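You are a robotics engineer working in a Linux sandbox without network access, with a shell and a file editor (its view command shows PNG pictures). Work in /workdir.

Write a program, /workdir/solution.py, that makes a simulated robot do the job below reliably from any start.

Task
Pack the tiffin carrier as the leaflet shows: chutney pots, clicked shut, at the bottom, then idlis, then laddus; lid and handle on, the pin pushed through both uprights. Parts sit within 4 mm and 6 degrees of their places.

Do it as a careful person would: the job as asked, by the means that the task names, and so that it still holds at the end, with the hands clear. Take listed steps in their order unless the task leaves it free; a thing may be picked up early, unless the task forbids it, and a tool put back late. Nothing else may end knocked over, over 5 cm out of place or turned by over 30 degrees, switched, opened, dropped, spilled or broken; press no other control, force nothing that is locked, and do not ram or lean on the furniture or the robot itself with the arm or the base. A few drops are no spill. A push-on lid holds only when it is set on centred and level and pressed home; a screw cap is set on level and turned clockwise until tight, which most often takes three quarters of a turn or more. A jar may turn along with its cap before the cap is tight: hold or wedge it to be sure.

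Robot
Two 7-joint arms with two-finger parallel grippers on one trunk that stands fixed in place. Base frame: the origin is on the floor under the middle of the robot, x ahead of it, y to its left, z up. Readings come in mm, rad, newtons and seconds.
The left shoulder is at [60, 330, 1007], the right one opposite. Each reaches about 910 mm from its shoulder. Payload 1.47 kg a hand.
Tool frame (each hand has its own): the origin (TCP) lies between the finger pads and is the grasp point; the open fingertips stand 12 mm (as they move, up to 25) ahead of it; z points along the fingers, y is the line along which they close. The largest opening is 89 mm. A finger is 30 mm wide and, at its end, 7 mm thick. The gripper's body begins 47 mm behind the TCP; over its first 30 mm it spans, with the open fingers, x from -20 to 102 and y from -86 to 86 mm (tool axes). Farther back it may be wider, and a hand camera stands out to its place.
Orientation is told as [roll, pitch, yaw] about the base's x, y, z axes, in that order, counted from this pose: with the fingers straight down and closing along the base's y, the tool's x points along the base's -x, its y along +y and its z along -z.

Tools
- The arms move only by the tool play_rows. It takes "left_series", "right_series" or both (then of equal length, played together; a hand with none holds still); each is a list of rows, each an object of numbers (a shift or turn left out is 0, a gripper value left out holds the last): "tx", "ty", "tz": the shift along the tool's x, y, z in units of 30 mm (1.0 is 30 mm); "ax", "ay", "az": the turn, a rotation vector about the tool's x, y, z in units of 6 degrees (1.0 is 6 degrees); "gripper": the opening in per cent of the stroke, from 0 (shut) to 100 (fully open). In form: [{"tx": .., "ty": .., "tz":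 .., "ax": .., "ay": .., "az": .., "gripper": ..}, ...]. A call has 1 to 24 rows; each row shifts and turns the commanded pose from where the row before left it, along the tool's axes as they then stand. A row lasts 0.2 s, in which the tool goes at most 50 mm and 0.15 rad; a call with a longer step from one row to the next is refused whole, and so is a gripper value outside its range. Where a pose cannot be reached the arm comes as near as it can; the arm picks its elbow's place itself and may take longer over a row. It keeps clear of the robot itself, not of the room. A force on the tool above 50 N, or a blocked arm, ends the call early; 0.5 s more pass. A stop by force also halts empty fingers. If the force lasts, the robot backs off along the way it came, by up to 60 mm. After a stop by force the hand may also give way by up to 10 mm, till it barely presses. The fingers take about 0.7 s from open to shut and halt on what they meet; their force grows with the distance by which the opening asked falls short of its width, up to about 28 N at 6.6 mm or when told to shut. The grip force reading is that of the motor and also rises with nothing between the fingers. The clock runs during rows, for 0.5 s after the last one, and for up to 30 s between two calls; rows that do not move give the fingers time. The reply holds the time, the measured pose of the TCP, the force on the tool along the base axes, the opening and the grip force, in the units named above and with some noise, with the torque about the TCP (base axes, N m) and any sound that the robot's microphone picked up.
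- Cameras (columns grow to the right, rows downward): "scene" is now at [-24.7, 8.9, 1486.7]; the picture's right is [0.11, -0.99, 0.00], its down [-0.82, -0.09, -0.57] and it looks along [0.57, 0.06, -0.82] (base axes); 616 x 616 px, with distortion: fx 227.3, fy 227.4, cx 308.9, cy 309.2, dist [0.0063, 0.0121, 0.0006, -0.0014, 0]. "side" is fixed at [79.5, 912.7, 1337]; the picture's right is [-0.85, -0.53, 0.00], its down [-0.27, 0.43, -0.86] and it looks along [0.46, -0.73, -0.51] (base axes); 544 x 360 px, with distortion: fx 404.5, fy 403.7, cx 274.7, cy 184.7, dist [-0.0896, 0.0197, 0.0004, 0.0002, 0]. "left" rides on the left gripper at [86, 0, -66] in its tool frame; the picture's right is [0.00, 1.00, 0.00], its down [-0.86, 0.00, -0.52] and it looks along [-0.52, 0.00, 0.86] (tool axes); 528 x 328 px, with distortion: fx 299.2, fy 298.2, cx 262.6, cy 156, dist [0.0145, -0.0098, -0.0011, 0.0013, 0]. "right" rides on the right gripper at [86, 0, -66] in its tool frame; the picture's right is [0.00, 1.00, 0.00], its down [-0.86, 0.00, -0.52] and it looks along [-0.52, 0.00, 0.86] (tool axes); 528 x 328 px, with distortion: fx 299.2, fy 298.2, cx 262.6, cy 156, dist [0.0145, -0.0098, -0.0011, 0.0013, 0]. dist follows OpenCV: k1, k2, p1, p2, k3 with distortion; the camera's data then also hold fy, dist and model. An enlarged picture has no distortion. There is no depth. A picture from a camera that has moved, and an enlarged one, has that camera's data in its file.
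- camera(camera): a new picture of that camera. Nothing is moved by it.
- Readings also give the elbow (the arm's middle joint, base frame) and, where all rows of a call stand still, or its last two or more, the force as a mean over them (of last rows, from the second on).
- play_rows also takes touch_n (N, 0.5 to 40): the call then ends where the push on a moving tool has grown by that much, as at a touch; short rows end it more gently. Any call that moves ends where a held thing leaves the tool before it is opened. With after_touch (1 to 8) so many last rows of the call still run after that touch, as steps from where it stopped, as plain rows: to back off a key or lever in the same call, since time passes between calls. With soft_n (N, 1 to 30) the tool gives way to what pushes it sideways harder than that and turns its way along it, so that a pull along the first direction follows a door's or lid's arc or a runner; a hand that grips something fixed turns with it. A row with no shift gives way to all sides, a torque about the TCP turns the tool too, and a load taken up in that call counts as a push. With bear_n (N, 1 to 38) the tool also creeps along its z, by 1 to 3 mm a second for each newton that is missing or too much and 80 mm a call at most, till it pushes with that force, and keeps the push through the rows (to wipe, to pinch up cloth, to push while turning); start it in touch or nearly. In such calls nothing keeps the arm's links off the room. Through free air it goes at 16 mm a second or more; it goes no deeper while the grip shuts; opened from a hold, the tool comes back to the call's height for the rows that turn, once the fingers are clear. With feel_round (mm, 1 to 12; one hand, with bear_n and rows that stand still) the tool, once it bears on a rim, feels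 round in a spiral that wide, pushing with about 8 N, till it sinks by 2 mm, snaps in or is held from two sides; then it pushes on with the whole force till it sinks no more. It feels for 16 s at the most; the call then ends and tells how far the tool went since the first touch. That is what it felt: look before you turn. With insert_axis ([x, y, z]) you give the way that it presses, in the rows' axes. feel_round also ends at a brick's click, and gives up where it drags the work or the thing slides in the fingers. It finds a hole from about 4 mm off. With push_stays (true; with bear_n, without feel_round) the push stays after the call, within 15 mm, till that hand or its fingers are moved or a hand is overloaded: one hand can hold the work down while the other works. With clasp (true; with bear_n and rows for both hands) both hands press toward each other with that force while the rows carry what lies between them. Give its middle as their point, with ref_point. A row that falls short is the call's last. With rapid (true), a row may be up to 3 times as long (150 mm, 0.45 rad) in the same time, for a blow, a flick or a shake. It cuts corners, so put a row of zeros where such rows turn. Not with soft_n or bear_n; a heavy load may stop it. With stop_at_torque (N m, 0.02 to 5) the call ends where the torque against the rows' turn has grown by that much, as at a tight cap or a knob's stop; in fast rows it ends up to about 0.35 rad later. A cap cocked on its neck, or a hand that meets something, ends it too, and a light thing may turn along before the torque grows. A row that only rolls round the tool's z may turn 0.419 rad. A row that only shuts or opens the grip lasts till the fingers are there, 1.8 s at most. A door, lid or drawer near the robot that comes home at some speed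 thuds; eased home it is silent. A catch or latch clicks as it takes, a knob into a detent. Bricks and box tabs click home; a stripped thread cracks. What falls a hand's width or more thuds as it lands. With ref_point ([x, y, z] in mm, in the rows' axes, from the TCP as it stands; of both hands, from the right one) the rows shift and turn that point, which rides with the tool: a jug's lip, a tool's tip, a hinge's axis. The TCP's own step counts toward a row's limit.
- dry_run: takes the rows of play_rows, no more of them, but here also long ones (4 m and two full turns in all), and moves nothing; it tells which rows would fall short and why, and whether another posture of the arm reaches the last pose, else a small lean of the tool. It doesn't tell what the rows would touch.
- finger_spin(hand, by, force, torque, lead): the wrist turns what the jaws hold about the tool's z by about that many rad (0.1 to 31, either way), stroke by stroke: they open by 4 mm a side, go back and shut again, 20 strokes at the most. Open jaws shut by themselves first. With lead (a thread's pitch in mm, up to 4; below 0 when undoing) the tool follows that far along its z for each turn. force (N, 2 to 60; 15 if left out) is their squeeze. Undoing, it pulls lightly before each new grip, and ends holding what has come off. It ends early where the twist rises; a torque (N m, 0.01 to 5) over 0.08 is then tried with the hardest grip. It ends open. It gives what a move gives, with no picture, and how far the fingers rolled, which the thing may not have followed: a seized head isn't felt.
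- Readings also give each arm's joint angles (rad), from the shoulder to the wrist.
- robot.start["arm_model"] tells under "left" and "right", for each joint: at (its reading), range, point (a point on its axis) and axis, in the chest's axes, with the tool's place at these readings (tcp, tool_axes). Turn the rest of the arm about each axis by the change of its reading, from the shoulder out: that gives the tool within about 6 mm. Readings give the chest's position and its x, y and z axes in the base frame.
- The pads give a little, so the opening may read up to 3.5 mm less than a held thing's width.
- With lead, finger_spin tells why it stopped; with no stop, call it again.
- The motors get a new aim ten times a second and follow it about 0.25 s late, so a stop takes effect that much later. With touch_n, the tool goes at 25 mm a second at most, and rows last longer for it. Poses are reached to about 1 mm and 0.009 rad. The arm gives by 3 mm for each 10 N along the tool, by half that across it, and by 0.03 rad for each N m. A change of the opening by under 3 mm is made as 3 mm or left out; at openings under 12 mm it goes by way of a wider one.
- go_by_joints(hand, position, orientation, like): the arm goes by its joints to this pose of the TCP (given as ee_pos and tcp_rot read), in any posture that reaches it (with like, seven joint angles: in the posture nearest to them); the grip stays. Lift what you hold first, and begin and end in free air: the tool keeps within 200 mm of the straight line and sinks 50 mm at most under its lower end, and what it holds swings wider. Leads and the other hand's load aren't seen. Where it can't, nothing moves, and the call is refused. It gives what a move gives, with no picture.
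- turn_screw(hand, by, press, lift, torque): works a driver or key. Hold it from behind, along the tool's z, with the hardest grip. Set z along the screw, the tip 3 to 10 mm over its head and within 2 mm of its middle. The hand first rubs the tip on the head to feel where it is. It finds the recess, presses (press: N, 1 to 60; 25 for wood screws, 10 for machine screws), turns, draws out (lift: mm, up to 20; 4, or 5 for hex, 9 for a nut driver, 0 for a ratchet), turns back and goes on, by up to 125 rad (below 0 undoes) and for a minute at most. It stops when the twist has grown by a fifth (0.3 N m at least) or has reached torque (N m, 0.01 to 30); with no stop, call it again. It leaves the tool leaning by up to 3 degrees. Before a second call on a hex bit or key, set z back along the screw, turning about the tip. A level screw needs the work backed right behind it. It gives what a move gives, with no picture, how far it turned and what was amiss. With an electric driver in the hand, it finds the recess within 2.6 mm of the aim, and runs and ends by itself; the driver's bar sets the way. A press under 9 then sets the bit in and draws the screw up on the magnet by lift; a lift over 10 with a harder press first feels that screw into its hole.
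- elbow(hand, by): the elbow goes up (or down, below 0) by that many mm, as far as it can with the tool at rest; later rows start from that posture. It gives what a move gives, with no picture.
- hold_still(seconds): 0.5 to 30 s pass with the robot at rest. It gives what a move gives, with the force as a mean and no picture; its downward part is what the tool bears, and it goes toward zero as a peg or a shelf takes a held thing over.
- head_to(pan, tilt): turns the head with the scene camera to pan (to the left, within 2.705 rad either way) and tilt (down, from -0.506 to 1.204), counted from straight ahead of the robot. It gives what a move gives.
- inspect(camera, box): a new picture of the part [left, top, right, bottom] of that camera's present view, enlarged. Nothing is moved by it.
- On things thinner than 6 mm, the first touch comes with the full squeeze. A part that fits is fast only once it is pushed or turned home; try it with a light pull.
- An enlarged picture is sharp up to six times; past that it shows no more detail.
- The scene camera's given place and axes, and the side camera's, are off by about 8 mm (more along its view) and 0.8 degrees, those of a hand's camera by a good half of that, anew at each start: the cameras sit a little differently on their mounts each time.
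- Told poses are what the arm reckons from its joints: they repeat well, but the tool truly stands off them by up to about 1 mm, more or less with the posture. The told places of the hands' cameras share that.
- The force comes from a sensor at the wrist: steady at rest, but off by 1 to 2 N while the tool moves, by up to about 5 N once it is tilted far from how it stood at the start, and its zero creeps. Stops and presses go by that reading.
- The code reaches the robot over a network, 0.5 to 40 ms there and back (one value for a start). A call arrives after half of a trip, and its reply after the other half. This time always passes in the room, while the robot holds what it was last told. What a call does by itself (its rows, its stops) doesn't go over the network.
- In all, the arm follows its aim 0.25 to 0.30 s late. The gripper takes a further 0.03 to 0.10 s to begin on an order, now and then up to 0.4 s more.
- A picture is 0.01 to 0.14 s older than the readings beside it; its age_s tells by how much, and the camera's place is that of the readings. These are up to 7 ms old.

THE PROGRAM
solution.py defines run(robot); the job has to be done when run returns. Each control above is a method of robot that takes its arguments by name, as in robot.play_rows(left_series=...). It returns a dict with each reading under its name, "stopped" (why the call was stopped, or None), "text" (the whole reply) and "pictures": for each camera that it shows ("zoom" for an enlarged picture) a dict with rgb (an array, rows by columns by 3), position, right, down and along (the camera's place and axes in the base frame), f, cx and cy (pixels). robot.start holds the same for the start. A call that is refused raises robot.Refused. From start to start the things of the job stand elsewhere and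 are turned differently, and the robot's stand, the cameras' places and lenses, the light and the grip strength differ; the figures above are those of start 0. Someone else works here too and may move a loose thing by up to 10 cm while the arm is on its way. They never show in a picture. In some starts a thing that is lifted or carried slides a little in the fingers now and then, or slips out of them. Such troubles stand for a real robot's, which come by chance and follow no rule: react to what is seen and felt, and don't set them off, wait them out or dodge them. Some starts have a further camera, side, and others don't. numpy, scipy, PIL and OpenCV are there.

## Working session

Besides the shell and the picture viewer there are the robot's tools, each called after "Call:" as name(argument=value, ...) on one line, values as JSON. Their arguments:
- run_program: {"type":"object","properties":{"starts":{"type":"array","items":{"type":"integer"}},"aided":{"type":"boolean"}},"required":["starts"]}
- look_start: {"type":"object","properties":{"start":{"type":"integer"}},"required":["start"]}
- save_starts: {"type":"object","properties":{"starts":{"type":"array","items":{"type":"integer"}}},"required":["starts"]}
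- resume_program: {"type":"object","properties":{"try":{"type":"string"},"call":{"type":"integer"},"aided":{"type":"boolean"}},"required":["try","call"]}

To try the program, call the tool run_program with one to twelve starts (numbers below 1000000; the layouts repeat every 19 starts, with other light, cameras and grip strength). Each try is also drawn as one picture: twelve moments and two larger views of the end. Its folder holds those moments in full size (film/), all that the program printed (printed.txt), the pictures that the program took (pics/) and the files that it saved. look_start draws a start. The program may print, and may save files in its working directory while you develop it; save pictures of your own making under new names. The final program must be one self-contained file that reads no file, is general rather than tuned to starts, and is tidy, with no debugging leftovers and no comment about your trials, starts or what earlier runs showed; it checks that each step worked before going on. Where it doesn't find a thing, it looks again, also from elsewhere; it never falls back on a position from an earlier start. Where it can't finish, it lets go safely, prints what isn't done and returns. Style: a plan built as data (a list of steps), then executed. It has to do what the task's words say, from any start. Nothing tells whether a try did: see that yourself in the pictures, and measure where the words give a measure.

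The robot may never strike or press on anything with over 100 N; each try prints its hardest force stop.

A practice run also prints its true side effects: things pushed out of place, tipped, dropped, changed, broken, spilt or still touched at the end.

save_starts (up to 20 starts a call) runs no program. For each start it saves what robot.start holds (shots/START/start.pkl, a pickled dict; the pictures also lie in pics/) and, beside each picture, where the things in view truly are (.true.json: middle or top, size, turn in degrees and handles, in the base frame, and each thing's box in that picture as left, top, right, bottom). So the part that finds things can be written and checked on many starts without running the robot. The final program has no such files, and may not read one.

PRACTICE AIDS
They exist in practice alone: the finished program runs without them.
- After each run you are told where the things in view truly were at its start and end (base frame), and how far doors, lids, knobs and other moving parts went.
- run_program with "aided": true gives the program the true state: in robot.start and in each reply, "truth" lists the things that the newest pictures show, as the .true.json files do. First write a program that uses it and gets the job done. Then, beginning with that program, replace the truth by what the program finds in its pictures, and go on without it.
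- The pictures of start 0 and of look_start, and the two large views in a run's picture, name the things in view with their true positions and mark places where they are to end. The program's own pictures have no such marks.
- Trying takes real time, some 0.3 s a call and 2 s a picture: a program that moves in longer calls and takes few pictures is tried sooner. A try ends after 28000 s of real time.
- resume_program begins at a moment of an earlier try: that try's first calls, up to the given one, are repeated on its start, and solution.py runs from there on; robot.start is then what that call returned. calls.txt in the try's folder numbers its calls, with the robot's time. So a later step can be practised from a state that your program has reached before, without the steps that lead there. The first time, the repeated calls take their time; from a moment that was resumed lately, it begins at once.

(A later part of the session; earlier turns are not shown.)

```bash
cd /workdir; cat src/c_sight.py src/d_scan.py
```

```text
# ---------------------------------------------------------------- pictures

def sample(image, spots):
    """The image's values at these pixels, interpolated; 0 outside of it."""
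    flat = np.asarray(spots, np.float32).reshape(-1, 2)
    rows = -(-len(flat) // 1024)
    padded = np.resize(flat, (rows, 1024, 2))
    values = cv2.remap(image, padded[..., 0], padded[..., 1], cv2.INTER_LINEAR)
    return values.reshape(rows * 1024, -1)[:len(flat)].reshape(spots.shape[:-1] + image.shape[2:])


def edge_tensor(rgb, sigma, by_hue):
    """Per pixel, how the colour changes along x, along both and along y, in units of the picture's grain."""
    smooth = cv2.GaussianBlur(np.log(rgb + 12.0), (0, 0), sigma)
    if by_hue:
        smooth = 3.0 * smooth - 2.7 * smooth.mean(-1, keepdims=True)
    dx, dy = cv2.Sobel(smooth, -1, 1, 0), cv2.Sobel(smooth, -1, 0, 1)
    tensor = np.dstack([(a * b).sum(-1) for a, b in ((dx, dx), (dx, dy), (dy, dy))])
    energy = (tensor[..., 0] + tensor[..., 2])[rgb.max(-1) > 0]
    return tensor / np.float32(max(np.median(energy), 0.004 / sigma ** 2))


def chroma(rgb):
    """Logarithms of red against green, of blue against green, and of green."""
    light = np.log(cv2.GaussianBlur(rgb, (0, 0), 1.0) + 4.0)
    return np.dstack([light[..., 0] - light[..., 1], light[..., 2] - light[..., 1], light[..., 1]])


def table_colour(pictures):
    """The commonest greenish colour in these pictures: the table's, as their camera shows it."""
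    colours = np.vstack([chroma(rgb)[::3, ::3].reshape(-1, 3) for rgb in pictures])
    colours = colours[(colours[:, 0] < -0.02) & (np.abs(colours[:, 1] + 0.2) < 0.3) & (colours[:, 2] > 3.3)]
    counts, *edges = np.histogram2d(colours[:, 0], colours[:, 1], 100, [[-0.8, 0.2]] * 2)
    peak = np.unravel_index(cv2.GaussianBlur(counts, (0, 0), 2.0).argmax(), counts.shape)
    middle = [edge[index] for edge, index in zip(edges, peak)]
    return np.median(colours[np.linalg.norm(colours[:, :2] - middle, axis=1) < 0.08], 0)


COLOURS = {                                    # tests on the chroma, counted from the table's
    "table": lambda r, b, g: (np.abs(r) < 0.095) & (np.abs(b) < 0.13) & (g > -1.2),
    "cap": lambda r, b, g: (r > 0.75) & (b > -0.2),
    "laddu": lambda r, b, g: (r > 0.36) & (b < -0.4),
    "pot": lambda r, b, g: (r < 0.07) & (b + r < -0.17) & (b < -0.1),
    "tray": lambda r, b, g: (b > 0.25) & (b - r > 0.25),
    "pale": lambda r, b, g: (np.abs(r - 0.24) < 0.15) & (np.abs(b - 0.1) < 0.2) & (g > -0.6),
    "black": lambda r, b, g: ((np.abs(r - 0.2) < 0.15) & (np.abs(b - 0.14) < 0.18)) * np.clip(-2.0 * g, 0, 1),
}


class View:
    """An undistorted picture with its camera's pose (x right, y down, z along)."""

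    def __init__(self, picture, mounting=None, table=None):
        u, _, v = np.linalg.svd(np.array([picture["right"], picture["down"], picture["along"]], float).T)
        self.told = Pose(picture["position"], u @ v)
        self.camera = self.told * mounting if mounting else self.told
        self.f, self.centre = picture["f"], np.array([picture["cx"], picture["cy"]])
        self.rgb = np.asarray(picture["rgb"], np.float32)
        self.table, self.tool, self.opening = table, None, None
        self.clear = np.zeros(self.rgb.shape[:2], np.uint8)
        self.clear[3:-3, 3:-3] = 1
        self.tensors, self.by_hue = {}, False  # by hue, shading counts for little

    def pixels(self, points):
        local = (np.asarray(points, float) - self.camera.p) @ self.camera.R
        return self.centre + self.f * local[..., :2] / np.maximum(local[..., 2:], 1.0)

    def grain(self, place):
        """How many mm a pixel covers at that place."""
        return max((place - self.camera.p) @ self.camera.R[:, 2], 30.0) / self.f

    def on_plane(self, pixels, z):
        """Where the rays through these pixels meet the level plane at height z."""
        flat = (np.asarray(pixels, float) - self.centre) / self.f
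        rays = np.concatenate([flat, np.ones_like(flat[..., :1])], -1) @ self.camera.R.T
        return self.camera.p + rays * (z - self.camera.p[2]) / rays[..., 2:]

    def from_above(self, chart, z, image=None):
        """The picture redrawn on a chart, true for what lies at height z; black where unseen."""
        image = self.rgb if image is None else image.astype(np.float32)
        fineness = chart.scale / self.grain(chart.place(np.array(chart.shape[::-1]) / 2, z))
        image = cv2.GaussianBlur(image, (0, 0), 0.4 * fineness) if fineness > 1.3 else image
        return sample(image, self.pixels(chart.grid(z)))

    def tints(self):
        """The chroma counted from the table's, and the brightness from that of the table nearby."""
        r, b, g = np.moveaxis(chroma(self.rgb) - self.table, -1, 0)
        bare = np.float32(COLOURS["table"](r, b, g))
        light, share = (cv2.blur(cv2.blur(layer, (91, 91)), (61, 61)) for layer in (g * bare, bare))
        return r, b, g - light / (share + 0.005)

    def coloured(self, name):
        return np.float32(COLOURS[name](*self.tints)) * self.clear

    def hide(self, solids, margin=1.0):
        """Leaves out what these convex solids cover, and a margin round them."""
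        for cloud in solids:
            hull = cv2.convexHull(np.clip(self.pixels(cloud), -5000, 5000).astype(np.int32))
            cv2.fillConvexPoly(self.clear, hull, 0)
            cv2.polylines(self.clear, [hull], True, 0, 1 + int(2 * margin / self.grain(cloud.mean(0))))

    def without(self, solids, margin=1.0):
        """A copy of the view in which these solids are left out."""
        twin = copy.copy(self)
        twin.clear = self.clear.copy()
        twin.hide(solids, margin)
        return twin

    def confine(self, cloud):
        """Leaves out all that lies round these points."""
        hull = cv2.convexHull(np.clip(self.pixels(cloud), -5000, 5000).astype(np.int32))
        self.clear &= cv2.fillConvexPoly(np.zeros_like(self.clear), hull, 1)

    def shows(self, points):
        return sample(self.clear, self.pixels(points)) > 0

    def contrast(self, spots, normals, sigma):
        """How strongly an edge runs through these pixels, across these directions."""
        if (key := (sigma, self.by_hue)) not in self.tensors:
            self.tensors[key] = edge_tensor(self.rgb, *key)
        xx, xy, yy = np.moveaxis(sample(self.tensors[key], spots), -1, 0)
        across = np.maximum(xx * normals[..., 0] ** 2 + 2 * xy * normals.prod(-1) + yy * normals[..., 1] ** 2, 0)
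        along = np.maximum(xx + yy - across, 0)
        return np.maximum(np.sqrt(across) - 0.8 * np.sqrt(along), 0)

    def trace(self, points, directions):
        """Pixels of outline samples, and the unit normals there."""
        spots = self.pixels(points)
        ahead = self.pixels(points + 0.05 * directions) - spots + 1e-9
        return spots, unit(ahead[..., ::-1] * [1, -1])


class Chart:
    """A grid over the table: columns run along x, rows along y."""

    def __init__(self, low, high, scale):
        self.low, self.scale = np.array(low[:2], float), scale
        self.shape = tuple(np.ceil((np.array(high[:2]) - self.low) / scale).astype(int)[::-1])

    @staticmethod
    def around(place, radius, scale):
        return Chart(np.array(place[:2]) - radius, np.array(place[:2]) + radius, scale)

    def place(self, cell, z):
        flat = self.low + self.scale * np.asarray(cell, float)
        return np.concatenate([flat, np.full_like(flat[..., :1], z)], -1)

    def grid(self, z):
        return self.place(np.dstack(np.meshgrid(np.arange(self.shape[1]), np.arange(self.shape[0]))), z)


def disc_kernel(radius):
    size = 2 * int(round(radius)) + 1
    return cv2.getStructuringElement(cv2.MORPH_ELLIPSE, (size, size))


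# ---------------------------------------------------------------- fitting outlines

ON_TABLE = (20, 20, 0, 0, 0, 10)               # how freely a fit may shift (mm) and turn (degrees)
UNTURNED = (20, 20, 0, 0, 0, 0)


def search(view, outline, poses, shifts=((0, 0, 0),), step=1.5):
    """Of these poses, each shifted in all these ways, the one at which an outline lies on the most edges."""
    sigma = min((1.0, 1.6, 2.5, 4.0, 6.5), key=lambda s: abs(s - 0.55 * step / view.grain(poses[0].p)))
    shifts, best = np.array(shifts, float), (-1.0, poses[0])
    for start in poses:
        samples = outline(start.inverse()(view.camera.p))
        samples = samples[::1 + len(samples) // 200]
        points = start(samples[:, :3])
        spots = view.pixels(points + shifts[:, None])
        normals = view.trace(points, samples[:, 3:6] @ start.R.T)[1]
        found = np.where(sample(view.clear, spots) > 0, np.tanh(view.contrast(spots, normals, sigma) / 3.0), 0.15)
        scores = found @ samples[:, 6] / (samples[:, 6].sum() + 1e-6)
        if scores.max() > best[0]:
            best = (scores.max(), start.shifted(shifts[scores.argmax()]))
    return best[1]


def spun(pose, turn, step=2.0):
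    """The pose turned about its own z, by up to that much either way."""
    return [Pose(pose.p, pose.R @ turned(yaw)) for yaw in step * np.arange(-(turn // step), turn // step + 1)]


def square(reach, step, axes=((1, 0, 0), (0, 1, 0))):
    """Shifts that cover a square, or as many dimensions as there are axes."""
    ticks = step * np.arange(-round(reach / step), round(reach / step) + 1)
    return np.array(list(itertools.product(ticks, repeat=len(axes)))) @ np.array(axes, float)


def nearest_edges(view, samples, pose, reach):
    """For each outline sample: its pixel, its normal, how far off the edge lies, and how clear that edge is."""
    spots, normals = view.trace(pose(samples[:, :3]), samples[:, 3:6] @ pose.R.T)
    offsets = np.arange(-np.ceil(reach) - 0.5, np.ceil(reach) + 0.6, 0.5)
    profile = view.contrast(spots[:, None] + offsets[:, None] * normals[:, None], normals[:, None], 1.0)
    before, here, after = profile[:, :-2], profile[:, 1:-1], profile[:, 2:]
    peaks = np.where((here > before) & (here >= after), np.tanh(here / 3.0) ** 2, 0.0)
    pick = (np.arange(len(spots)), (peaks * (1 + 0.1 * np.log1p(here)) / (1 + (offsets[1:-1] / reach) ** 2 * 2)).argmax(1))
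    fine = 0.25 * (before[pick] - after[pick]) / np.minimum(before[pick] - 2 * here[pick] + after[pick], -1e-6)
    return spots, normals, offsets[1:-1][pick[1]] + np.clip(fine, -0.25, 0.25), peaks[pick]


def fit(views, outline, pose, freedom, reach=2.5, leeway=0.6, pivot=None):
    """Draws an outline onto the nearest edges in these views. Freedom is told in the axes of the pivot, or the pose.

    Returns the pose, the share of the outline in view that lies on edges, and the share that is in view.
    """
    free, pivot = np.flatnonzero(freedom), pivot or pose
    from_pivot = pivot.inverse() * pose
    spread, values = np.array(freedom, float)[free], np.zeros(len(free))

    def moved(change):
        full = np.zeros(6)
        full[free] = change
        return pivot * Pose(full[:3], Rotation.from_rotvec(full[3:], degrees=True).as_matrix()) * from_pivot

    for span in (reach, reach, reach / 2, leeway, leeway, leeway):
        now, tally = moved(values), np.zeros(3)
        probes = [moved(values + 0.05 * axis) for axis in np.eye(len(free))]
        normal_matrix, pull = np.diag(spread ** -2.0), -values / spread ** 2
        for view in views:
            samples = outline(now.inverse()(view.camera.p))
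            tally[2] += samples[:, 6].sum()
            samples = samples[view.shows(now(samples[:, :3]))]
            if len(samples) == 0:
                continue
            grain = view.grain(now(samples[:, :3]).mean(0))
            width = max(span / grain, 1.0)
            spots, normals, offsets, clarity = nearest_edges(view, samples, now, 1.5 * width)
            slopes = np.column_stack([np.sum((view.pixels(p(samples[:, :3])) - spots) * normals, 1) / 0.05 for p in probes])
            weights = samples[:, 6] * clarity / (1 + (1.5 * offsets / width) ** 2) * grain ** 2 / 1.5
            normal_matrix += slopes.T @ (weights[:, None] * slopes)
            pull += slopes.T @ (weights * offsets)
            tally[:2] += [samples[:, 6] @ (clarity * (np.abs(offsets) <= max(width, 1.4))), samples[:, 6].sum()]
        values = values + np.linalg.solve(normal_matrix, pull)
    return moved(values), tally[0] / (tally[1] + 1e-6), tally[1] / (tally[2] + 1e-6)


# ---------------------------------------------------------------- calibration

def speckle(view, chart, z):
    """The table's fine texture from above, and where it is seen."""
    seen = (view.from_above(chart, z, view.coloured("table")) > 0.5).astype(np.uint8)
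    seen = cv2.erode(cv2.morphologyEx(seen, cv2.MORPH_CLOSE, disc_kernel(1)), disc_kernel(3)).astype(np.float32)
    light = np.log(view.from_above(chart, z).sum(-1) + 3.0) * seen

    def mean(sigma):
        return cv2.GaussianBlur(light, (0, 0), sigma) / (cv2.GaussianBlur(seen, (0, 0), sigma) + 1e-3)

    return np.clip(mean(0.9) - mean(4.0), -0.05, 0.05) * seen, seen


def same_spots(first, second, reach, half=22):
    """Pairs of chart cells at which two speckle images show the same patch."""
    pairs, edge = [], half + reach
    for row, column in itertools.product(*(range(edge, n - edge, 32) for n in first[0].shape)):
        patch = np.s_[row - half:row + half + 1, column - half:column + half + 1]
        if min(first[1][patch].mean(), second[1][patch].mean()) < 0.9:
            continue
        surround = second[0][row - edge:row + edge + 1, column - edge:column + edge + 1]
        match = cv2.matchTemplate(surround, first[0][patch], cv2.TM_CCOEFF_NORMED)
        _, best, _, (u, v) = cv2.minMaxLoc(match)
        if best > 0.35 and 0 < min(u, v) and max(u, v) < 2 * reach:
            below = np.array([match[v, u - 1], match[v - 1, u]])
            above = np.array([match[v, u + 1], match[v + 1, u]])
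            peak = np.array([u, v]) + 0.5 * (below - above) / (below - 2 * best + above)
            pairs.append([[column, row], peak - reach + [column, row]])
    return np.array(pairs, float).reshape(-1, 2, 2)


def mounting_by_fingers(view, first_time):
    """How a hand camera sits on its mount, shifted and rolled so that it shows its fingertips where they are."""
    outline, pose = finger_outline(view.opening), view.tool
    if first_time:
        pose = search(view, outline, [pose], square(15, 1.5, view.camera.R.T * [[1], [1], [2]]))
    pivot = Pose(pose([0, 0, tip_ahead(view.opening)]), view.camera.R)
    pose, support, _ = fit([view], outline, pose, (20, 20, 20, 0, 0, 1), 1.5, 0.3, pivot)
    if support < 0.5:
        raise Trouble("a hand camera does not show its fingers clearly")
    return view.told.inverse() * view.tool * pose.inverse() * view.camera


def align(pairs, target, apply, guess, spread, reach, radius=260.0):
    """Finds the values for which the pairs of views agree on the table round target.

    apply(values) sets the views' cameras accordingly and returns the table's height.
    """
    def misfit(values):
        z = apply(values)
        gaps = [(a.on_plane(here, z) - b.on_plane(there, z))[:, :2].ravel() for a, b, here, there in links]
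        return np.concatenate(gaps + [values / spread])

    chart, height, links = Chart.around(target, radius, 1.15), apply(guess), []
    textures = {view: speckle(view, chart, height) for view in set(itertools.chain(*pairs))}
    for a, b in pairs:
        spots = chart.place(same_spots(textures[a], textures[b], reach), height)
        if len(spots) > 3:
            links.append((a, b, a.pixels(spots[:, 0]), b.pixels(spots[:, 1])))
    if len(links) < 4:
        raise Trouble("too little of the table was seen to calibrate a camera")
    for scale in (6.0, 2.0, 0.7):
        guess = least_squares(misfit, guess, loss="cauchy", f_scale=scale).x
    if np.median(np.abs(misfit(guess))) > 2.0:
        raise Trouble("the views of the table do not agree")
    return guess


def calibrate_hand(views, fingers, target):
    """How a hand camera sits on its mount, and the table's height.

    The view of the fingers fixes the camera's place and roll; views of one spot from several sides fix where it looks.
    """
    def apply(values):
        swing = Pose(tips, Rotation.from_rotvec([*values[:2] / 300.0, 0.0]).as_matrix()) * Pose(-tips)
        for view in [*views, fingers]:
            view.camera = view.told * swing * mounting
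        return target[2] + values[2]

    tips, found = fingers.told.inverse()(fingers.tool([0, 0, tip_ahead(fingers.opening)])), np.zeros(3)
    for reach in (20, 7):
        mounting = mounting_by_fingers(fingers, first_time=reach > 7)
        found = align(list(itertools.combinations(views, 2)), target, apply, found * [0, 0, 1], 10.0, reach)
        height = apply(found)
    return fingers.told.inverse() * fingers.camera, height


def calibrate_head(tiles, views, target):
    """How the head camera sits on its mount, from what it shares with calibrated views."""
    def apply(values):
        for tile in tiles:
            tile.camera = tile.told * Pose(values[:3], Rotation.from_rotvec(values[3:] / 600.0).as_matrix())
        return target[2]

    found = np.zeros(6)
    for reach in (36, 7):
        found = align(list(itertools.product(tiles, views)), target, apply, found, 8.0, reach, 520.0)
    apply(found)
    return tiles[0].told.inverse() * tiles[0].camera
# ---------------------------------------------------------------- finding things

@dataclass(eq=False)
class Thing:
    kind: str
    pose: Pose
    packed: bool = False                       # it is part of the carrier
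    checked: bool = False                      # it has been seen to sit in its place there
    shut: bool = False                         # a pot whose cap has clicked

    @property
    def solids(self):
        return [self.pose(cloud) for cloud in SOLIDS[self.kind]]

    @property
    def footprint(self):
        return cv2.convexHull(np.vstack(self.solids)[:, :2].astype(np.float32))

    def gap_to(self, place):
        """How far a place lies outside of the thing, seen from above."""
        return -cv2.pointPolygonTest(self.footprint, (float(place[0]), float(place[1])), True)


@dataclass(frozen=True)
class Sign:
    """The patch of colour that gives a kind of thing away."""
    colour: str
    half_size: tuple                           # a radius, or half a length and half a width
    height: float
    count: int = 1                             # how many such things there are
    yaws: tuple = (0,)                         # how the patch may be turned
    doubt: tuple = (8.0, 0.0)                  # how far off (mm, degrees) the patch may tell the pose
    origin: tuple = (0, 0, 0)                  # the thing's origin, from the table under the patch
    sure: float = 0.5                          # the share of its outline that has to lie on edges


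SIGNS = {
    "leaflet": Sign("pale", (16, LEAFLET[1]), 0, yaws=tuple(range(-30, 31, 3)), doubt=(10, 4), origin=(-16, 0, 0), sure=0.4),
    "tray": Sign("tray", TRAY[:2], TRAY[2], yaws=tuple(range(0, 180, 6)), doubt=(8, 4), sure=0.2),
    "tin": Sign("pale", (56,), TIN_HEIGHT, 3, doubt=(12, 90)),
    "lid": Sign("pale", (58,), 6, doubt=(12, 0), sure=0.55),
    "frame": Sign("pale", (60,), FRAME_FLOOR, doubt=(12, 90), sure=0.55),
    "cap": Sign("cap", (25,), 5, 3),
    "laddu": Sign("laddu", (19,), 21, 3, origin=(0, 0, TRAY_FLOOR)),
    "pot": Sign("pot", (20,), POT_HEIGHT, 3, doubt=(5, 0), sure=0.25),
    "idli": Sign("pale", (24,), 16, 3, origin=(0, 0, TRAY_FLOOR), sure=0.65),
    "handle": Sign("black", (30, 10), BAR_HEIGHT, yaws=tuple(range(0, 180, 10)), doubt=(21, 12), sure=0.45),
    "pin": Sign("black", (9,), 16, doubt=(9, 180), origin=(0, 0, 16), sure=0.5),
}


def colour_chart(views, chart, colour, z):
    """Where that colour lies at height z, and where any of the views sees."""
    seen = np.array([view.from_above(chart, z, view.clear) for view in views])
    found = np.array([view.from_above(chart, z, view.coloured(colour)) for view in views])
    return found.sum(0) / (seen.sum(0) + 1e-3) * seen.max(0), seen.max(0)


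def table_top(views, z):
    """The corners of the table's top, as far as the views show it."""
    chart = Chart([100, -900], [1000, 900], 4.0)
    green = (colour_chart(views, chart, "table", z)[0] > 0.5).astype(np.uint8)
    patches = cv2.findContours(cv2.morphologyEx(green, cv2.MORPH_OPEN, disc_kernel(2)),
                               cv2.RETR_EXTERNAL, cv2.CHAIN_APPROX_NONE)[0]
    if not patches:
        raise Trouble("the table is not in sight")
    hull = cv2.convexHull(max(patches, key=cv2.contourArea))
    return chart.place(hull[:, 0], z)


def patches(views, sign, top, most):
    """Poses over the table at which a patch of the sign's colour and shape shows, the best first."""
    chart, z = Chart(top.min(0) - 40, top.max(0) + 40, 2.0 if min(sign.half_size) < 15 else 3.0), top[0, 2]
    found, seen = colour_chart(views, chart, sign.colour, z + sign.height)
    ticks = chart.scale * np.arange(-(n := int(np.linalg.norm(sign.half_size) / chart.scale) + 5), n + 1)
    cells, scores = np.dstack(np.meshgrid(ticks, ticks)), []
    for yaw in sign.yaws:
        flat = np.abs(cells @ turned(yaw)[:2, :2])
        outside = (np.linalg.norm(flat, axis=-1, keepdims=True) if len(sign.half_size) == 1 else flat) - sign.half_size
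        inner, outer = (cv2.filter2D(found, -1, kernel) / np.maximum(cv2.filter2D(seen, -1, kernel), 0.6 * kernel.sum())
                        for kernel in (np.float32(outside.max(-1) < 0), np.float32(np.abs(outside.max(-1) - 7) < 5)))
        scores.append(inner - 0.7 * outer)
    over_table = cv2.fillConvexPoly(np.zeros(chart.shape, np.uint8), np.int32((top[:, :2] - chart.low) / chart.scale), 1)
    away_from_ends = cv2.erode(over_table, np.ones((1 + 2 * int(sign.height / chart.scale), 1)))
    best, poses = np.max(scores, 0) * away_from_ends, []
    while len(poses) < most and best.max() > 0.2:
        row, column = np.unravel_index(best.argmax(), best.shape)
        yaw = sign.yaws[np.argmax([score[row, column] for score in scores])]
        poses.append(standing(chart.place([column, row], z), yaw) * Pose(sign.origin))
        cv2.circle(best, (int(column), int(row)), int(1.3 * max(sign.half_size) / chart.scale), 0, -1)
    return poses


def best_view(views, points):
    return max(views, key=lambda view: view.shows(points).mean() / view.grain(points.mean(0)) ** 0.2)


def colour_share(views, kind, pose):
    """How much of the thing's telling patch has its colour, as far as it is in view."""
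    sign = SIGNS[kind]
    spots = pose(0.6 * square(1.0, 0.25) * [sign.half_size[0], sign.half_size[-1], 0] + sign.height * UP - sign.origin)
    coloured = sum(sample(view.coloured(sign.colour), view.pixels(spots)).sum() for view in views)
    return (coloured + 1) / (sum(view.shows(spots).sum() for view in views) + 1)


def centre(views, outline, pose, reach):
    """Fits a round outline that lies within reach of that pose, at its height; in doubt it has not moved."""
    view, step = best_view(views, pose(outline(1e4 * UP)[:, :3])), float(np.clip(reach / 5, 1.5, 3.0))
    shifts = square(reach, step)
    found = search(view, outline, [pose], shifts[np.linalg.norm(shifts, axis=1) < reach + 4.0], step)
    found = search(view, outline, [found], square(step, step / 3), step / 3)
    near, far = (fit(views, outline, start, UNTURNED, step / 1.5) for start in (pose, found))
    return near if near[1] > far[1] - 0.045 and near[2] > 0.5 * far[2] else far


def locate(views, kind, pose, reach, turn):
    """Measures a thing that lies within reach (mm) and turn (degrees) of that pose; also returns how sure that is."""
    outline, view = OUTLINES[kind], best_view(views, pose(np.vstack(SOLIDS[kind])[::10]))
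    step = float(np.clip(reach / 5, 1.5, 3.0))
    if kind in ROUND:
        pose, support, share = centre(views, outline, pose, reach)
    elif kind in TWO_PARTS:
        pose, support, _ = centre(views, TWO_PARTS[kind][0], pose, reach)
        if support < 0.4:
            return pose, 0.0
        pose, support, share = fit(views, outline, search(view, TWO_PARTS[kind][1], spun(pose, turn)), ON_TABLE, 1.5)
    else:
        pose, support, share = fit(views, outline, search(view, outline, spun(pose, turn), square(reach, step), step), ON_TABLE)
    return pose, support * min(1.0, 4 * share * len(views), 4 * colour_share(views, kind, pose))


def in_fingers(view, kind, pose, pivot):
    """Measures a held thing, which may have slid or have turned about the pivot's y; also returns how sure that is."""
    outline, freedom = OUTLINES[kind], np.array([3, 1, 3, {"tin": 1, "handle": 4}.get(kind, 0), 8, kind not in ROUND])
    turns = [pivot * Pose([0, 0, 0], turned(pitch=pitch, roll=roll)) * pivot.inverse() * pose
             for pitch in range(-24, 25, 4) for roll in ((-4, 0, 4) if kind == "handle" else (0,))]
    far = search(view, outline, turns, square(9.0, 1.5, [pivot.R[:, 0], UP]))
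    unmoved, near, far = (fit([view], outline, start, free, 1.5, 0.4, pivot) for start, free in (
        (pose, freedom * (1, 1, 0, 1, kind not in SMALL, 1)), (pose, freedom), (far, freedom)))
    moved = far if far[1] > near[1] + 0.05 else near
    slight = (moved[0] * pose.inverse())(pivot.p)[2] > pivot.p[2] - 2.0 and moved[0].angle_to(pose) < 3.0
    found, support, _ = unmoved if slight or moved[1] < unmoved[1] + (0.06 if kind in SMALL else 0.15) else moved
    return found, support * min(1.0, 4 * colour_share([view], kind, found))


def lying_pin(beside, above, pose):
    """Measures the pin from two sides; it may lie lower or higher than that pose, and tipped."""
    pose = search(above, shaft_outline, spun(pose, 6.0, 0.5), square(15.0, 0.75, [pose.R[:, 1]]), 0.75)
    pitches = [pose * Pose([0, 0, 0], turned(pitch=pitch)) for pitch in np.arange(-15, 15.1, 0.5)]
    pose = search(beside, shaft_outline, pitches, square(15.0, 0.75, [unit(above.camera.p - pose([75, 0, 0]))]), 0.75)
    pose = search(above, pin_outline, [pose], square(15.0, 0.75, [pose.R[:, 0]]), 0.75)
    pose, support, _ = fit([beside, above], pin_outline, pose, (3, 3, 3, 0, 3, 2), 1.5)
    if support < 0.4:
        raise Trouble("the pin is not seen clearly")
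    return pose


def scan(views, top, wanted, known=()):
    """The things that the views show over top, besides the known ones; wanted tells how many of each kind."""
    def vacant(pose):
        return all(other.gap_to(pose.p) > 0 for other in [*known, *things]
                   if other.kind != "tray" and (other.kind != "tin" or kind not in SMALL))

    things = []
    for kind, count in wanted.items():
        sign = SIGNS[kind]
        guesses = patches(views, sign, top, count + (5 if sign.colour in ("pale", "black") else 1)) if count else []
        found = [locate(views, kind, guess, *sign.doubt) for guess in guesses if vacant(guess)]
        for pose, sureness in sorted(found, key=lambda candidate: -candidate[1]):
            if sureness > sign.sure and count and vacant(pose):
                things.append(Thing(kind, pose))
                count -= 1
                for view in views if kind == "leaflet" else ():
                    view.hide(things[-1].solids, 3.0)
    return things
```

```bash
cd /workdir; cat src/e_world.py src/f_plan.py
```

```text
# ---------------------------------------------------------------- the cameras and what they have seen

TABLE_HEIGHT = 740.0                           # a first guess; the calibration measures it
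HEAD_TURN = {"pan": 0.1, "tilt": 0.95}
TABLE_STRIPS = [block([230, y0, TABLE_HEIGHT], [930, y1, TABLE_HEIGHT], 400) for y0, y1 in ((-660, -160), (-220, 300), (240, 760))]
CALIBRATION_LOOKS = ((380, 60, 0), (370, 60, 20), (370, 180, 20), (390, 180, 0), (370, 300, 20), (380, 300, 0))
MARGINS = {"frame": 2.0, "tin": 0.1, "leaflet": 8.0, "wall": 8.0}            # that the hand keeps from these things
INWARD = {"pot": 2.0, "cap": 3.0, "idli": 3.0}                   # off the tin's wall, while passing its rim


class Eyes:
    """Takes enlarged pictures, and knows how each camera sits and how it shows the table."""

    def __init__(self, robot):
        self.robot, self.lenses = robot, dict(robot.start["pictures"])
        self.mounting, self.tint, self.head = {}, {}, None

    def take(self, camera, box=None, **corrections):
        rows, columns = self.lenses[camera]["rgb"].shape[:2]
        box = [0, 0, columns, rows] if box is None else [int(round(side)) for side in box]
        picture = self.robot.inspect(camera=camera, box=box)["pictures"]["zoom"]
        return View({**picture, **corrections}, self.mounting.get(camera), self.tint.get(camera))

    def box_round(self, camera, where, points):
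        """The part of a camera's view that just holds the points, with the camera at that pose."""
        lens = self.lenses[camera]
        size = np.array(lens["rgb"].shape[1::-1], float)
        local = (where * self.mounting.get(camera, Pose([0, 0, 0]))).inverse()(points)
        spots = np.array([lens["cx"], lens["cy"]]) + lens["f"] * local[:, :2] / np.maximum(local[:, 2:], 1.0)
        low, high = np.clip(spots.min(0), 0, size), np.clip(spots.max(0), 0, size)
        half = size * np.clip(((high - low) / size).max(), 1 / 6, 1.0) / 2
        middle = np.clip((low + high) / 2, half, size - half)
        return [*(middle - half), *(middle + half)]

    def by_head(self, points):
        """The head camera's picture of the points."""
        if self.head is None:
            self.robot.head_to(**HEAD_TURN)
            self.robot.hold_still(seconds=1.0)
            self.head = self.take("scene").told
        return self.take("scene", self.box_round("scene", self.head, points))

    def by_hand(self, arm, points=None, box=None):
        """A hand camera's picture of the points, or of a box of its view, with the fingers left out."""
        arm.rest()                             # a picture is a little older than the readings beside it
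        part = box if points is None else self.box_round(arm.side, arm.pose * LENS, points)
        view = self.take(arm.side, part, position=arm.pose(LENS.p))
        view.tool, view.opening = view.told * LENS.inverse(), arm.width
        if box is None:
            view.hide([view.tool(block(*corners, 100)) for corners in finger_boxes(arm.width)], 0.5)
        return view

    def learn_tint(self, camera, views):
        self.tint[camera] = table_colour([view.rgb for view in views])
        for view in views:
            view.table = self.tint[camera]

    def calibrate(self, arm, target):
        """Calibrates an arm's camera over a spot of the table. Returns the views and the table's height."""
        views, fingers = [], None
        for distance, yaw, lean in CALIBRATION_LOOKS[::1 if arm.twist(arm.pose) < 0 else -1]:
            arm.roam(viewpoint(target, distance, yaw, lean), opening=60.0)
            views.append(self.by_hand(arm, box=[44, 0, 484, 273]))
            fingers = fingers or self.by_hand(arm, box=[114, 140, 414, 328])
        self.learn_tint(arm.side, views)
        self.mounting[arm.side], height = calibrate_hand(views, fingers, target)
        return views, height


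def surround(clouds, margin):
    """The points of these clouds, spread out by a margin."""
    return np.vstack([cloud + margin * heading(angle) for cloud in clouds for angle in range(0, 360, 60)])


def solids_of(things):
    return [solid for thing in things for solid in thing.solids]


class World:
    """The table and the things on it."""

    def __init__(self, top):
        self.top, self.things = top, []
        self.wall = Thing("wall", standing([600, top[:, 1].min() + 5.0, self.z]))

    @property
    def z(self):
        return self.top[0, 2]

    def loose(self, kind):
        return [thing for thing in self.things if thing.kind == kind and not thing.packed]

    def packed(self, *kinds):
        return [thing for thing in self.things if thing.packed and (not kinds or thing.kind in kinds)]

    @property
    def frame(self):
        return self.packed("frame")[0]

    @property
    def tier(self):
        """The uppermost of the frame, the tins in it and the lid."""
        return max(self.packed("frame", "tin", "lid"), key=lambda thing: thing.pose.p[2])

    @property
    def contents(self):
        """What is to be seen in the uppermost tin."""
        covered = [self.pot_at(cap.pose) for cap in self.packed("cap")]
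        return [thing for thing in self.packed(*SMALL) if thing.pose.p[2] > self.tier.pose.p[2] and thing not in covered]

    @property
    def missing(self):
        """How many of each kind are not accounted for."""
        return {kind: sign.count - sum(thing.kind == kind for thing in self.things) for kind, sign in SIGNS.items()}

    @property
    def skyline(self):
        return self.z + (FRAME_HEIGHT + 34.0 if self.packed("handle") else FRAME_HEIGHT)

    def floor_at(self, place):
        return self.z + TRAY_FLOOR * any(tray.gap_to(place) < 0 for tray in self.loose("tray"))

    def from_wall(self, place):
        return place[1] - self.wall.pose.p[1]

    def obstacles(self, place, but=None):
        """The things round a place, the nearest first: the points of each, and the margin to keep from them."""
        found = []
        for thing in [*self.things, self.wall]:
            cloud = np.vstack(thing.solids)
            cloud = cloud[np.linalg.norm((cloud - place)[:, :2], axis=1) < 100.0 + 1.2 * (cloud[:, 2] - place[2])]
            if len(cloud) and thing is not but:
                found.append((cloud, MARGINS.get(thing.kind, 0.0)))
        return sorted(found, key=lambda entry: np.linalg.norm(entry[0] - place - 40.0 * UP, axis=1).min())

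    def room_chart(self, but):
        """A chart of how far each spot of the table lies from its edge and from all things but these."""
        chart = Chart(self.top.min(0) - 10, self.top.max(0) + 10, 2.0)
        free = cv2.fillConvexPoly(np.zeros(chart.shape, np.uint8), np.int32((self.top[:, :2] - chart.low) / 2.0), 1)
        for thing in self.things:
            if thing not in but:
                cv2.fillConvexPoly(free, np.int32(np.round((thing.footprint - chart.low) / 2.0)), 0)
        room = 2.0 * cv2.distanceTransform(free, cv2.DIST_L2, 5)
        return lambda places: sample(room, (np.asarray(places)[..., :2] - chart.low) / 2.0)

    # ---- places in the carrier

    def seat(self, step):
        """Where a step's thing belongs. A tin has some play in the frame, and what lies in it shares a part of that."""
        play = (self.tier.pose.p - self.frame.pose.p) * [1, 1, 0]
        return self.frame.pose.shifted(0.6 * play * (step.kind in SMALL)) * step.spot

    def inward(self, kind, place):
        return INWARD.get(kind, 0.0) * heading(bearing(self.tier.pose.p - place.p))

    def pot_at(self, place):
        return min(self.packed("pot"), key=lambda pot: apart(pot.pose.p, place.p))

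    def room_for_cap(self, pot):
        """The spot near a pot's middle at which a cap best clears its neighbours and the tin's wall."""
        def away(thing):
            return np.linalg.norm((spots - thing.pose.p)[:, :2], axis=1)

        spots = pot.pose.p + square(3.0, 0.15)
        gaps = [away(other) - 2 * CAP_RADIUS for other in self.packed("pot") if other is not pot]
        gaps = np.array([TIN_INNER - CAP_RADIUS - away(self.tier), *gaps])
        return spots[np.argmin(0.3 * away(pot) ** 2 + np.sum(np.minimum(gaps - 1.0, 0) ** 2, 0)), :2]

    # ---- measuring

    def note(self, thing, pose):
        """Notes where a thing is; a shut pot goes with its cap."""
        if thing.kind == "cap" and thing.packed and (pot := self.pot_at(pose)).shut:
            pot.pose = standing([*pose.p[:2], pot.pose.p[2]])
        thing.pose = pose

    def find(self, view, thing, reach=8.0, turn=6.0, needed=0.3):
        """Measures a thing near where it was, or, with no reach, anywhere in its tin. Returns whether it was seen."""
        pose = thing.pose if reach else Pose([*self.tier.pose.p[:2], thing.pose.p[2]], thing.pose.R)
        if thing.packed and thing.kind in SMALL:
            limit = apart(pose.p, view.camera.p) + 10.0 if reach else np.inf
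            view = view.without(solids_of(other for other in self.contents if other is not thing
                                          and other.pose.p[2] > pose.p[2] - 2 and apart(other.pose.p, view.camera.p) < limit), 0.5)
            view.confine(self.tier.pose(circle(TIN_INNER - 1.0, TIN_HEIGHT)))
            view.by_hue = thing.kind != "cap"
        pose, sureness = locate([view], thing.kind, pose, reach or 36.0, turn)
        seen = sureness > max(needed, 0.6 * SIGNS[thing.kind].sure)
        if seen:
            self.note(thing, pose)
        return seen

    def move_carrier(self, thing, pose):
        """Notes that a packed thing is now at that pose, and all others with it."""
        change = standing(pose.p, pose.yaw) * standing(thing.pose.p, thing.pose.yaw).inverse()
        for other in self.packed():
            other.pose = change * other.pose

    def measure_carrier(self, views, reach=6.0, turn=4.0):
        """Measures the carrier's place by its uppermost tier, then its turn. Returns whether it was there."""
        outline = {"frame": disc_outline, "tin": rim_outline, "lid": lid_outline}[self.tier.kind]
        bared = [view.without(solids_of(self.packed("handle", "pin")), 0.5) for view in views]
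        pose, support, share = centre(bared, outline, self.tier.pose, reach)
        if support < (0.3 if reach < 20.0 else 0.4) or share * len(views) < 0.15:
            return False
        self.move_carrier(self.tier, pose)
        by_plate = any(handle.checked for handle in self.packed("handle"))
        measure, views = (self.measure_plate, views) if by_plate else (self.measure_uprights, bared)
        return measure(views, turn, 0.32) or measure(views, 90.0, 0.45) or measure(views, turn, 0.22)

    def measure_uprights(self, views, turn, needed):
        """Measures the frame by its uprights, as far as they are in view. Returns False if they are seen not to be there."""
        tier, frame = self.tier, self.frame
        above = FRAME_FLOOR if tier is frame else tier.pose.p[2] - self.z + (TIN_HEIGHT if tier.kind == "tin" else 6.0)
        outline, pose = functools.partial(upright_outline, above=above, crest=4.5), frame.pose
        tops = [pose(block([x, -7, 174], [x, 7, FRAME_HEIGHT])) for x in (-UPRIGHT, UPRIGHT)]
        shows_turn = tier is frame or all(best_view(views, top).shows(top).mean() > 0.4 for top in tops)
        play = np.array([1.0, 0.35]) * (0.01 if tier is frame else 1.0)          # of the frame round its tier
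        if shows_turn:
            turns = spun(Pose([*tier.pose.p[:2], self.z], pose.R), turn, 0.8)
            pose = search(best_view(views, np.vstack(tops)), outline, turns, square(2.0, 1.0, (play * pose.R[:, :2]).T), 1.0)
        pose, support, share = fit(views, outline, pose, (*play, 0, 0, 0, 3.0 if shows_turn else 0.01), reach=1.3)
        if share * len(views) < 0.25:
            return turn < 90.0
        if support > needed:
            self.move_carrier(frame, Pose(frame.pose.p, pose.R))
            frame.pose = pose
        return support > needed or not shows_turn

    def measure_plate(self, views, turn, needed):
        """Measures the carrier by its handle's plate, whose slots hold the uprights. Returns whether that was seen."""
        handle, frame = self.packed("handle")[0], self.frame
        views = [view.without(handle.solids[1:] + solids_of(self.packed("pin")), 0.5) for view in views]
        pose = search(best_view(views, handle.solids[0]), plate_outline, spun(handle.pose, turn, 1.0), square(2.0, 1.0), 1.0)
        pose, support, _ = fit(views, plate_outline, pose, (2, 2, 0, 0, 0, 3), reach=1.2)
        if support > needed:
            self.move_carrier(handle, pose)
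            frame.pose = standing([*pose.p[:2], self.z], frame.pose.yaw + wrap(pose.yaw - frame.pose.yaw, 180))
        return support > needed

    def measure_lugs(self, view):
        """Measures how the uppermost tin is turned."""
        tin, view = self.tier, view.without(self.frame.solids[1:], 0.5)
        near, far = (fit([view], lug_outline, pose, (0, 0, 0, 0, 0, 2), 1.5)
                     for pose in (tin.pose, search(view, lug_outline, spun(tin.pose, 45.0, 1.0))))
        tin.pose = (far if far[1] > max(near[1] + 0.1, 0.4) else near)[0]

    def take_in(self, views):
        """Adds the missing things that the views show."""
        for view in views:
            view.hide(solids_of(self.packed() + self.loose("leaflet")), 2.0)
        for thing in scan(views, self.top, self.missing, self.things):
            thing.packed = thing.kind == "frame"
            self.things.append(thing)
        for tray, kind in itertools.product(self.loose("tray"), SMALL):
            for thing in self.loose(kind):
                thing.pose = Pose([*thing.pose.p[:2], self.floor_at(thing.pose.p)], tray.pose.R)
# ---------------------------------------------------------------- planning grasps

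EASY_REACH = 620.0                             # from a shoulder, seen from above
CARRIER_YAW = -90.0                            # the pin then goes in from the right
ALL_ROUND = tuple(range(0, 360, 15))


@dataclass(frozen=True)
class Grip:
    """How a kind of thing is held."""
    width: float
    height: float                              # of the grasp point, over the thing's origin
    tips: float                                # how far the fingertips reach past the grasp point
    stations: tuple = ((0, 0, 0),)             # x and y of the grasp point, and the tool's yaw
    spins: tuple = ALL_ROUND                   # turns that leave the thing as it was
    leans: tuple = (0, -4, 4, -8, 8, -12, 12, -16, 16, -22, 22)
    rolls: tuple = (0,)
    shifts: tuple = (0,)                       # of the fingers along their own width
    ground: float = -99.0                      # the fingertips' corners stay above this height
    least: float = -99.0                       # and still reach this far past the grasp point
    room: float = 16.0                         # the fingers come down this much wider than the thing
    release: float = 16.0                      # and let go this much wider

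    def holds(self, over_floor=0.0):
        """The ways to hold a thing that lies so high over the table or the tray, as the tool's pose in its frame."""
        tips = square(1.0, 1.0) * [15.0, (self.width + self.room) / 2 + 6.7, 0] + tip_ahead(self.width) * UP
        for (x, y, yaw), lean, roll, shift in itertools.product(self.stations, self.leans, self.rolls, self.shifts):
            hold = tool_pose([x, y, self.height], yaw, lean, roll) * Pose([shift, 0, self.tips - tip_ahead(self.width)])
            lift = max(0.0, max(self.ground, 0.8 - over_floor) - hold(tips)[:, 2].min())
            if self.tips - lift > self.least:
                yield hold.raised(lift)


FACETS = 90.0 + 11.25 * np.arange(-2.5, 3)     # a tin's wall is made of flat strips; the fingers take one by its middle
RIM_STATIONS = tuple((*(56.2 * heading(azimuth))[:2], azimuth + side) for azimuth in FACETS for side in (-90, 90))
GRIPS = {
    "frame": Grip(3, 162, 14, ((UPRIGHT, 0, 90), (UPRIGHT, 0, -90)), (0, 180), (0, -10, 10, -20, 20), room=26),
    "tin": Grip(5.2, 36, 12, RIM_STATIONS, (0, 180), (0, -10, 10, -20, 20), room=22),
    "pot": Grip(44, 22, 8, shifts=(-3, 3), release=4),
    "cap": Grip(49.5, 4, 3, shifts=(-3, 3), ground=0.8, room=14, release=3.6),
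    "idli": Grip(48, 13, 7, spins=tuple(range(0, 360, 36)), shifts=(-2.5, 2.5), ground=4, room=9, release=4),
    "laddu": Grip(38, 17, 7, spins=tuple(range(0, 360, 36)), shifts=(-4, 4), room=10, release=4),
    "lid": Grip(48, 15, 3.5, leans=(0, -6, 6, -12, 12), ground=10),
    "handle": Grip(18, BAR_HEIGHT, 15, spins=(0, 180), leans=(0, -10, 10), rolls=(0, -10, 10, -20, 20), room=20),
    "pin": Grip(16, 0, 13, ((-5, 0, 180),), (0,), (0, -10, 10, -20, 20), (0, -10, 10, -20, 20), least=3.5, room=18, release=12),
}


@dataclass
class Move:
    """One thing's way from where it is to a place."""
    arm: Arm
    thing: Thing
    grasp: Pose                                # the tool in the thing's frame
    opening: float                             # of the fingers as they come down on it
    spin: Pose                                 # the thing in the frame of its place
    cost: float


def clearance(tool, boxes, cloud):
    """How far the points stay from these boxes of the tool frame; below 0 some lie inside."""
    local = np.float32(tool.R.T @ (cloud - tool.p).T)
    local = local[:, np.all((local.T > boxes[:, 0].min(0) - 20) & (local.T < boxes[:, 1].max(0) + 20), 1)]
    if local.size == 0:
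        return 20.0
    middles, halves = np.float32(boxes.mean(1)).T, np.float32(boxes[:, 1] - boxes[:, 0]).T / 2
    outside = np.abs(local[:, None] - middles[..., None]) - halves[..., None]
    deepest = float(outside.max(0).min())
    return deepest if deepest < 0 else float(np.sqrt(np.sum(np.maximum(outside, 0) ** 2, 0).min()))


@functools.lru_cache(maxsize=32)
def hand_boxes(opening):
    return np.vstack([finger_boxes(opening), BODY_BOXES])


def cruising(world, tool, load=None):
    """The tool's pose raised till the fingers, and a load given in the tool frame, pass over everything."""
    points = block([-16, -40, 0], [16, 40, 25], 100) if load is None else np.vstack([load, [0, 0, 25]])
    return tool.raised(world.skyline + 13.0 - tool(points)[:, 2].min())


def off_wall(world, arm, tool):
    """The tool's pose, swung about the shoulder till the arm has room to turn without its elbow meeting the wall."""
    swings = [tool] + [arm.swung(tool, UP, angle) for angle in range(3, 46, 3)]
    return next((pose for pose in swings if world.from_wall(pose.p) > 380.0 or pose.p[2] > world.z + WALL_HEIGHT), swings[-1])


def reaches(world, arm, tool):
    """How easily an arm reaches a pose with its wrist clear of the wall: below 0 it does not."""
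    return min(arm.slack(tool), 2 * (world.from_wall(tool([0, 0, -WRIST_BACK])) - WRIST_BULGE - 10.0))


def crowding(tool, boxes, obstacles, give=0.0):
    """How tight it is for the hand among the obstacles, of which those without a margin may give way by so much."""
    cost = 0.0
    for cloud, margin in obstacles:
        gap = clearance(tool, boxes, cloud) - margin
        if gap < (0.0 if margin else -give):
            return np.inf
        cost += max(0.0, 8.0 / (gap + 2.0) - 0.5) if gap > 0 else 3.5 - 3.0 * gap
    return cost


def straining(world, arm, tool, load, obstacles):
    """How hard it is for an arm to come down to a tool pose with that load; infinite where it cannot."""
    slack = min(reaches(world, arm, tool), arm.slack(tool.raised(LIFT)))
    if slack < 3.0:
        return np.inf
    high, cost = cruising(world, tool, load), 40.0 / (slack + 5.0)
    inward = arm.within_reach(high).p - high.p
    if not inward.any():
        return cost
    boxes = np.vstack([hand_boxes(60.0), [[load.min(0), load.max(0)]]])
    return cost + 0.02 * np.linalg.norm(inward) + crowding(tool.raised(LIFT + 10).shifted(inward), boxes, obstacles)


def plan_move(world, arms, thing, place, failed=()):
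    """The least awkward way to bring a thing to a place in one grasp, or None; it shuns tool poses that have failed."""
    def cheapest(pose, turns, opening, obstacles, give, budget):
        """For each arm, the cost and the turn of the best way to hold the thing at that pose."""
        choice, boxes = {arm: (budget[arm], None) for arm in arms if budget[arm] > 0}, hand_boxes(opening)
        for turn in (standing([0, 0, 0], angle) for angle in turns if choice):
            tool = pose * turn * hold
            tight = crowding(tool, boxes, obstacles, give)
            tight += sum(2.0 for other in failed if apart(tool.p, other.p) < 20.0 and tool.angle_to(other) < 7.0)
            for arm in (arm for arm in choice if tight < choice[arm][0]):
                cost = tight + straining(world, arm, tool, load, obstacles)
                choice[arm] = (cost, turn) if cost < choice[arm][0] else choice[arm]
        return {arm: found for arm, found in choice.items() if found[1]}

    grip, best = GRIPS[thing.kind], None
    at_pick, at_place = world.obstacles(thing.pose.p, thing), world.obstacles(place.p, thing)
    if thing.kind in INWARD and world.frame.gap_to(place.p) < 0:
        at_place.append((np.vstack(world.frame.solids[1:]) - world.inward(thing.kind, place), 1.0))
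    spins = ALL_ROUND if thing.kind in ROUND else grip.spins
    opening, give = (grip.width + grip.release, 2.5) if thing.packed else (grip.width + grip.room, 0.5)
    arms = [arm for arm in arms if max(apart(pose.p, arm.shoulder) for pose in (thing.pose, place)) < 860.0]
    for hold in grip.holds(thing.pose.p[2] - world.floor_at(thing.pose.p)):
        load, ceiling = hold.inverse()(np.vstack(SOLIDS[thing.kind])[::5]), best.cost if best else 1e3
        base = {arm: 0.08 * hold.tilt + 0.01 * max(0.0, apart(thing.pose.p, arm.shoulder) - 500.0) for arm in arms}
        budget = {arm: ceiling - base[arm] for arm in arms}
        placing = cheapest(place, spins, grip.width + grip.release, at_place, 2.5, budget)
        budget = {arm: ceiling - base[arm] - placing[arm][0] if arm in placing else 0.0 for arm in arms}
        for arm, (picking, at) in cheapest(thing.pose, grip.spins, opening, at_pick, give, budget).items():
            cost = base[arm] + placing[arm][0] + picking
            if best is None or cost < best.cost:
                best = Move(arm, thing, at * hold, opening, placing[arm][1] * at.inverse(), cost)
    return best


def free_spots(world, arms, thing):
    """Places on the table where a thing could be set down to be taken anew, the best first."""
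    places = world.frame.pose.p + square(300, 20)
    room = world.room_chart([thing])(places) - np.linalg.norm(np.vstack(SOLIDS[thing.kind])[:, :2], axis=1).max()
    stretch = np.array([max(apart(place, arm.shoulder) for arm in arms) for place in places])
    costs = np.maximum(stretch - EASY_REACH, 0) + 3 * np.maximum(30 - room, 0) + 0.1 * np.linalg.norm(places - thing.pose.p, axis=1)
    return [standing(places[k], CARRIER_YAW).raised(14.0 * (thing.kind == "pin")) for k in np.argsort(costs) if room[k] > 8.0]


def carrier_spot(world, arms, shunned=None):
    """Where the carrier should stand for both hands to work on it, away from a shunned spot; the way has to be free."""
    start = world.frame.pose.p
    room = world.room_chart(world.packed())
    places = start + square(200, 5)
    ways = start + np.linspace(0, 1, 25)[:, None, None] * (places - start)
    radius = 68.0 if world.packed("tin") else 64.5
    free = room(ways).min(0) >= min(radius + 4.0, room(start[None])[0] - 0.5)
    costs = sum(np.maximum(np.linalg.norm((places - arm.shoulder)[:, :2], axis=1) - EASY_REACH, 0) ** 2 / 50 for arm in arms)
    costs += np.maximum(radius + 25 - room(places), 0) ** 2 / 20 + 0.05 * np.linalg.norm(places - start, axis=1)
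    costs[len(places) // 2] -= 12.0
    if shunned is not None:
        gaps = np.linalg.norm((ways - shunned)[..., :2], axis=-1)
        costs += 20.0 * (np.maximum(190.0 - gaps[-1], 0) + gaps[0] - gaps.min(0))
    return standing(places[np.where(free, costs, np.inf).argmin()], CARRIER_YAW)


def plan_carry(world, arms, goal):
    """The arm, its hold on an upright, and the carrier's poses on the way to goal; or None."""
    start, grip, best = world.frame.pose, GRIPS["frame"], (np.inf, None)
    obstacles = [np.vstack(thing.solids) for thing in world.things if not thing.packed]
    for turn in [wrap(goal.yaw - start.yaw + half) for half in ((0,) if world.packed("pot") else (0, 180))]:
        rows = max(np.linalg.norm(goal.p - start.p) / 10.0, abs(turn) / 4.0)
        way = [standing(start.p + s * (goal.p - start.p), start.yaw + s * turn) for s in [0, *gently(rows)]]
        for arm, hold, spin in itertools.product(arms, grip.holds(), grip.spins):
            hold = standing([0, 0, 0], spin) * hold
            tools = [pose * hold for pose in way]
            slack = min(reaches(world, arm, tool) for tool in [*tools[::2], tools[0].raised(40), tools[-1].raised(40)])
            cost = 40.0 / (slack + 5.0) + 0.15 * hold.tilt + 0.01 * abs(turn) if slack > 3.0 else np.inf
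            if cost < best[0] and min(clearance(tool, hand_boxes(30), c) for tool in tools[::3] for c in obstacles) > 8.0:
                best = (cost, (arm, hold, way))
    return best[1]


def vantages(world, arms, target, distance, yaws=range(0, 360, 20), leans=(20,)):
    """Arms and tool poses from which a hand camera sees a target; first those that are near and easy to reach."""
    found = []
    for arm, yaw, lean in itertools.product(arms, yaws, leans):
        pose = viewpoint(target, distance, yaw, lean)
        slack = reaches(world, arm, pose)
        if slack > 8.0 and cruising(world, pose).p[2] < pose.p[2]:
            way = 0.3 * np.linalg.norm(pose.p - arm.aim.p) + 0.5 * abs(arm.twist(pose) - arm.twist(arm.aim))
            found.append((way + 1000.0 / slack, arm, pose))
    return [entry[1:] for entry in sorted(found, key=lambda entry: entry[0])]
```

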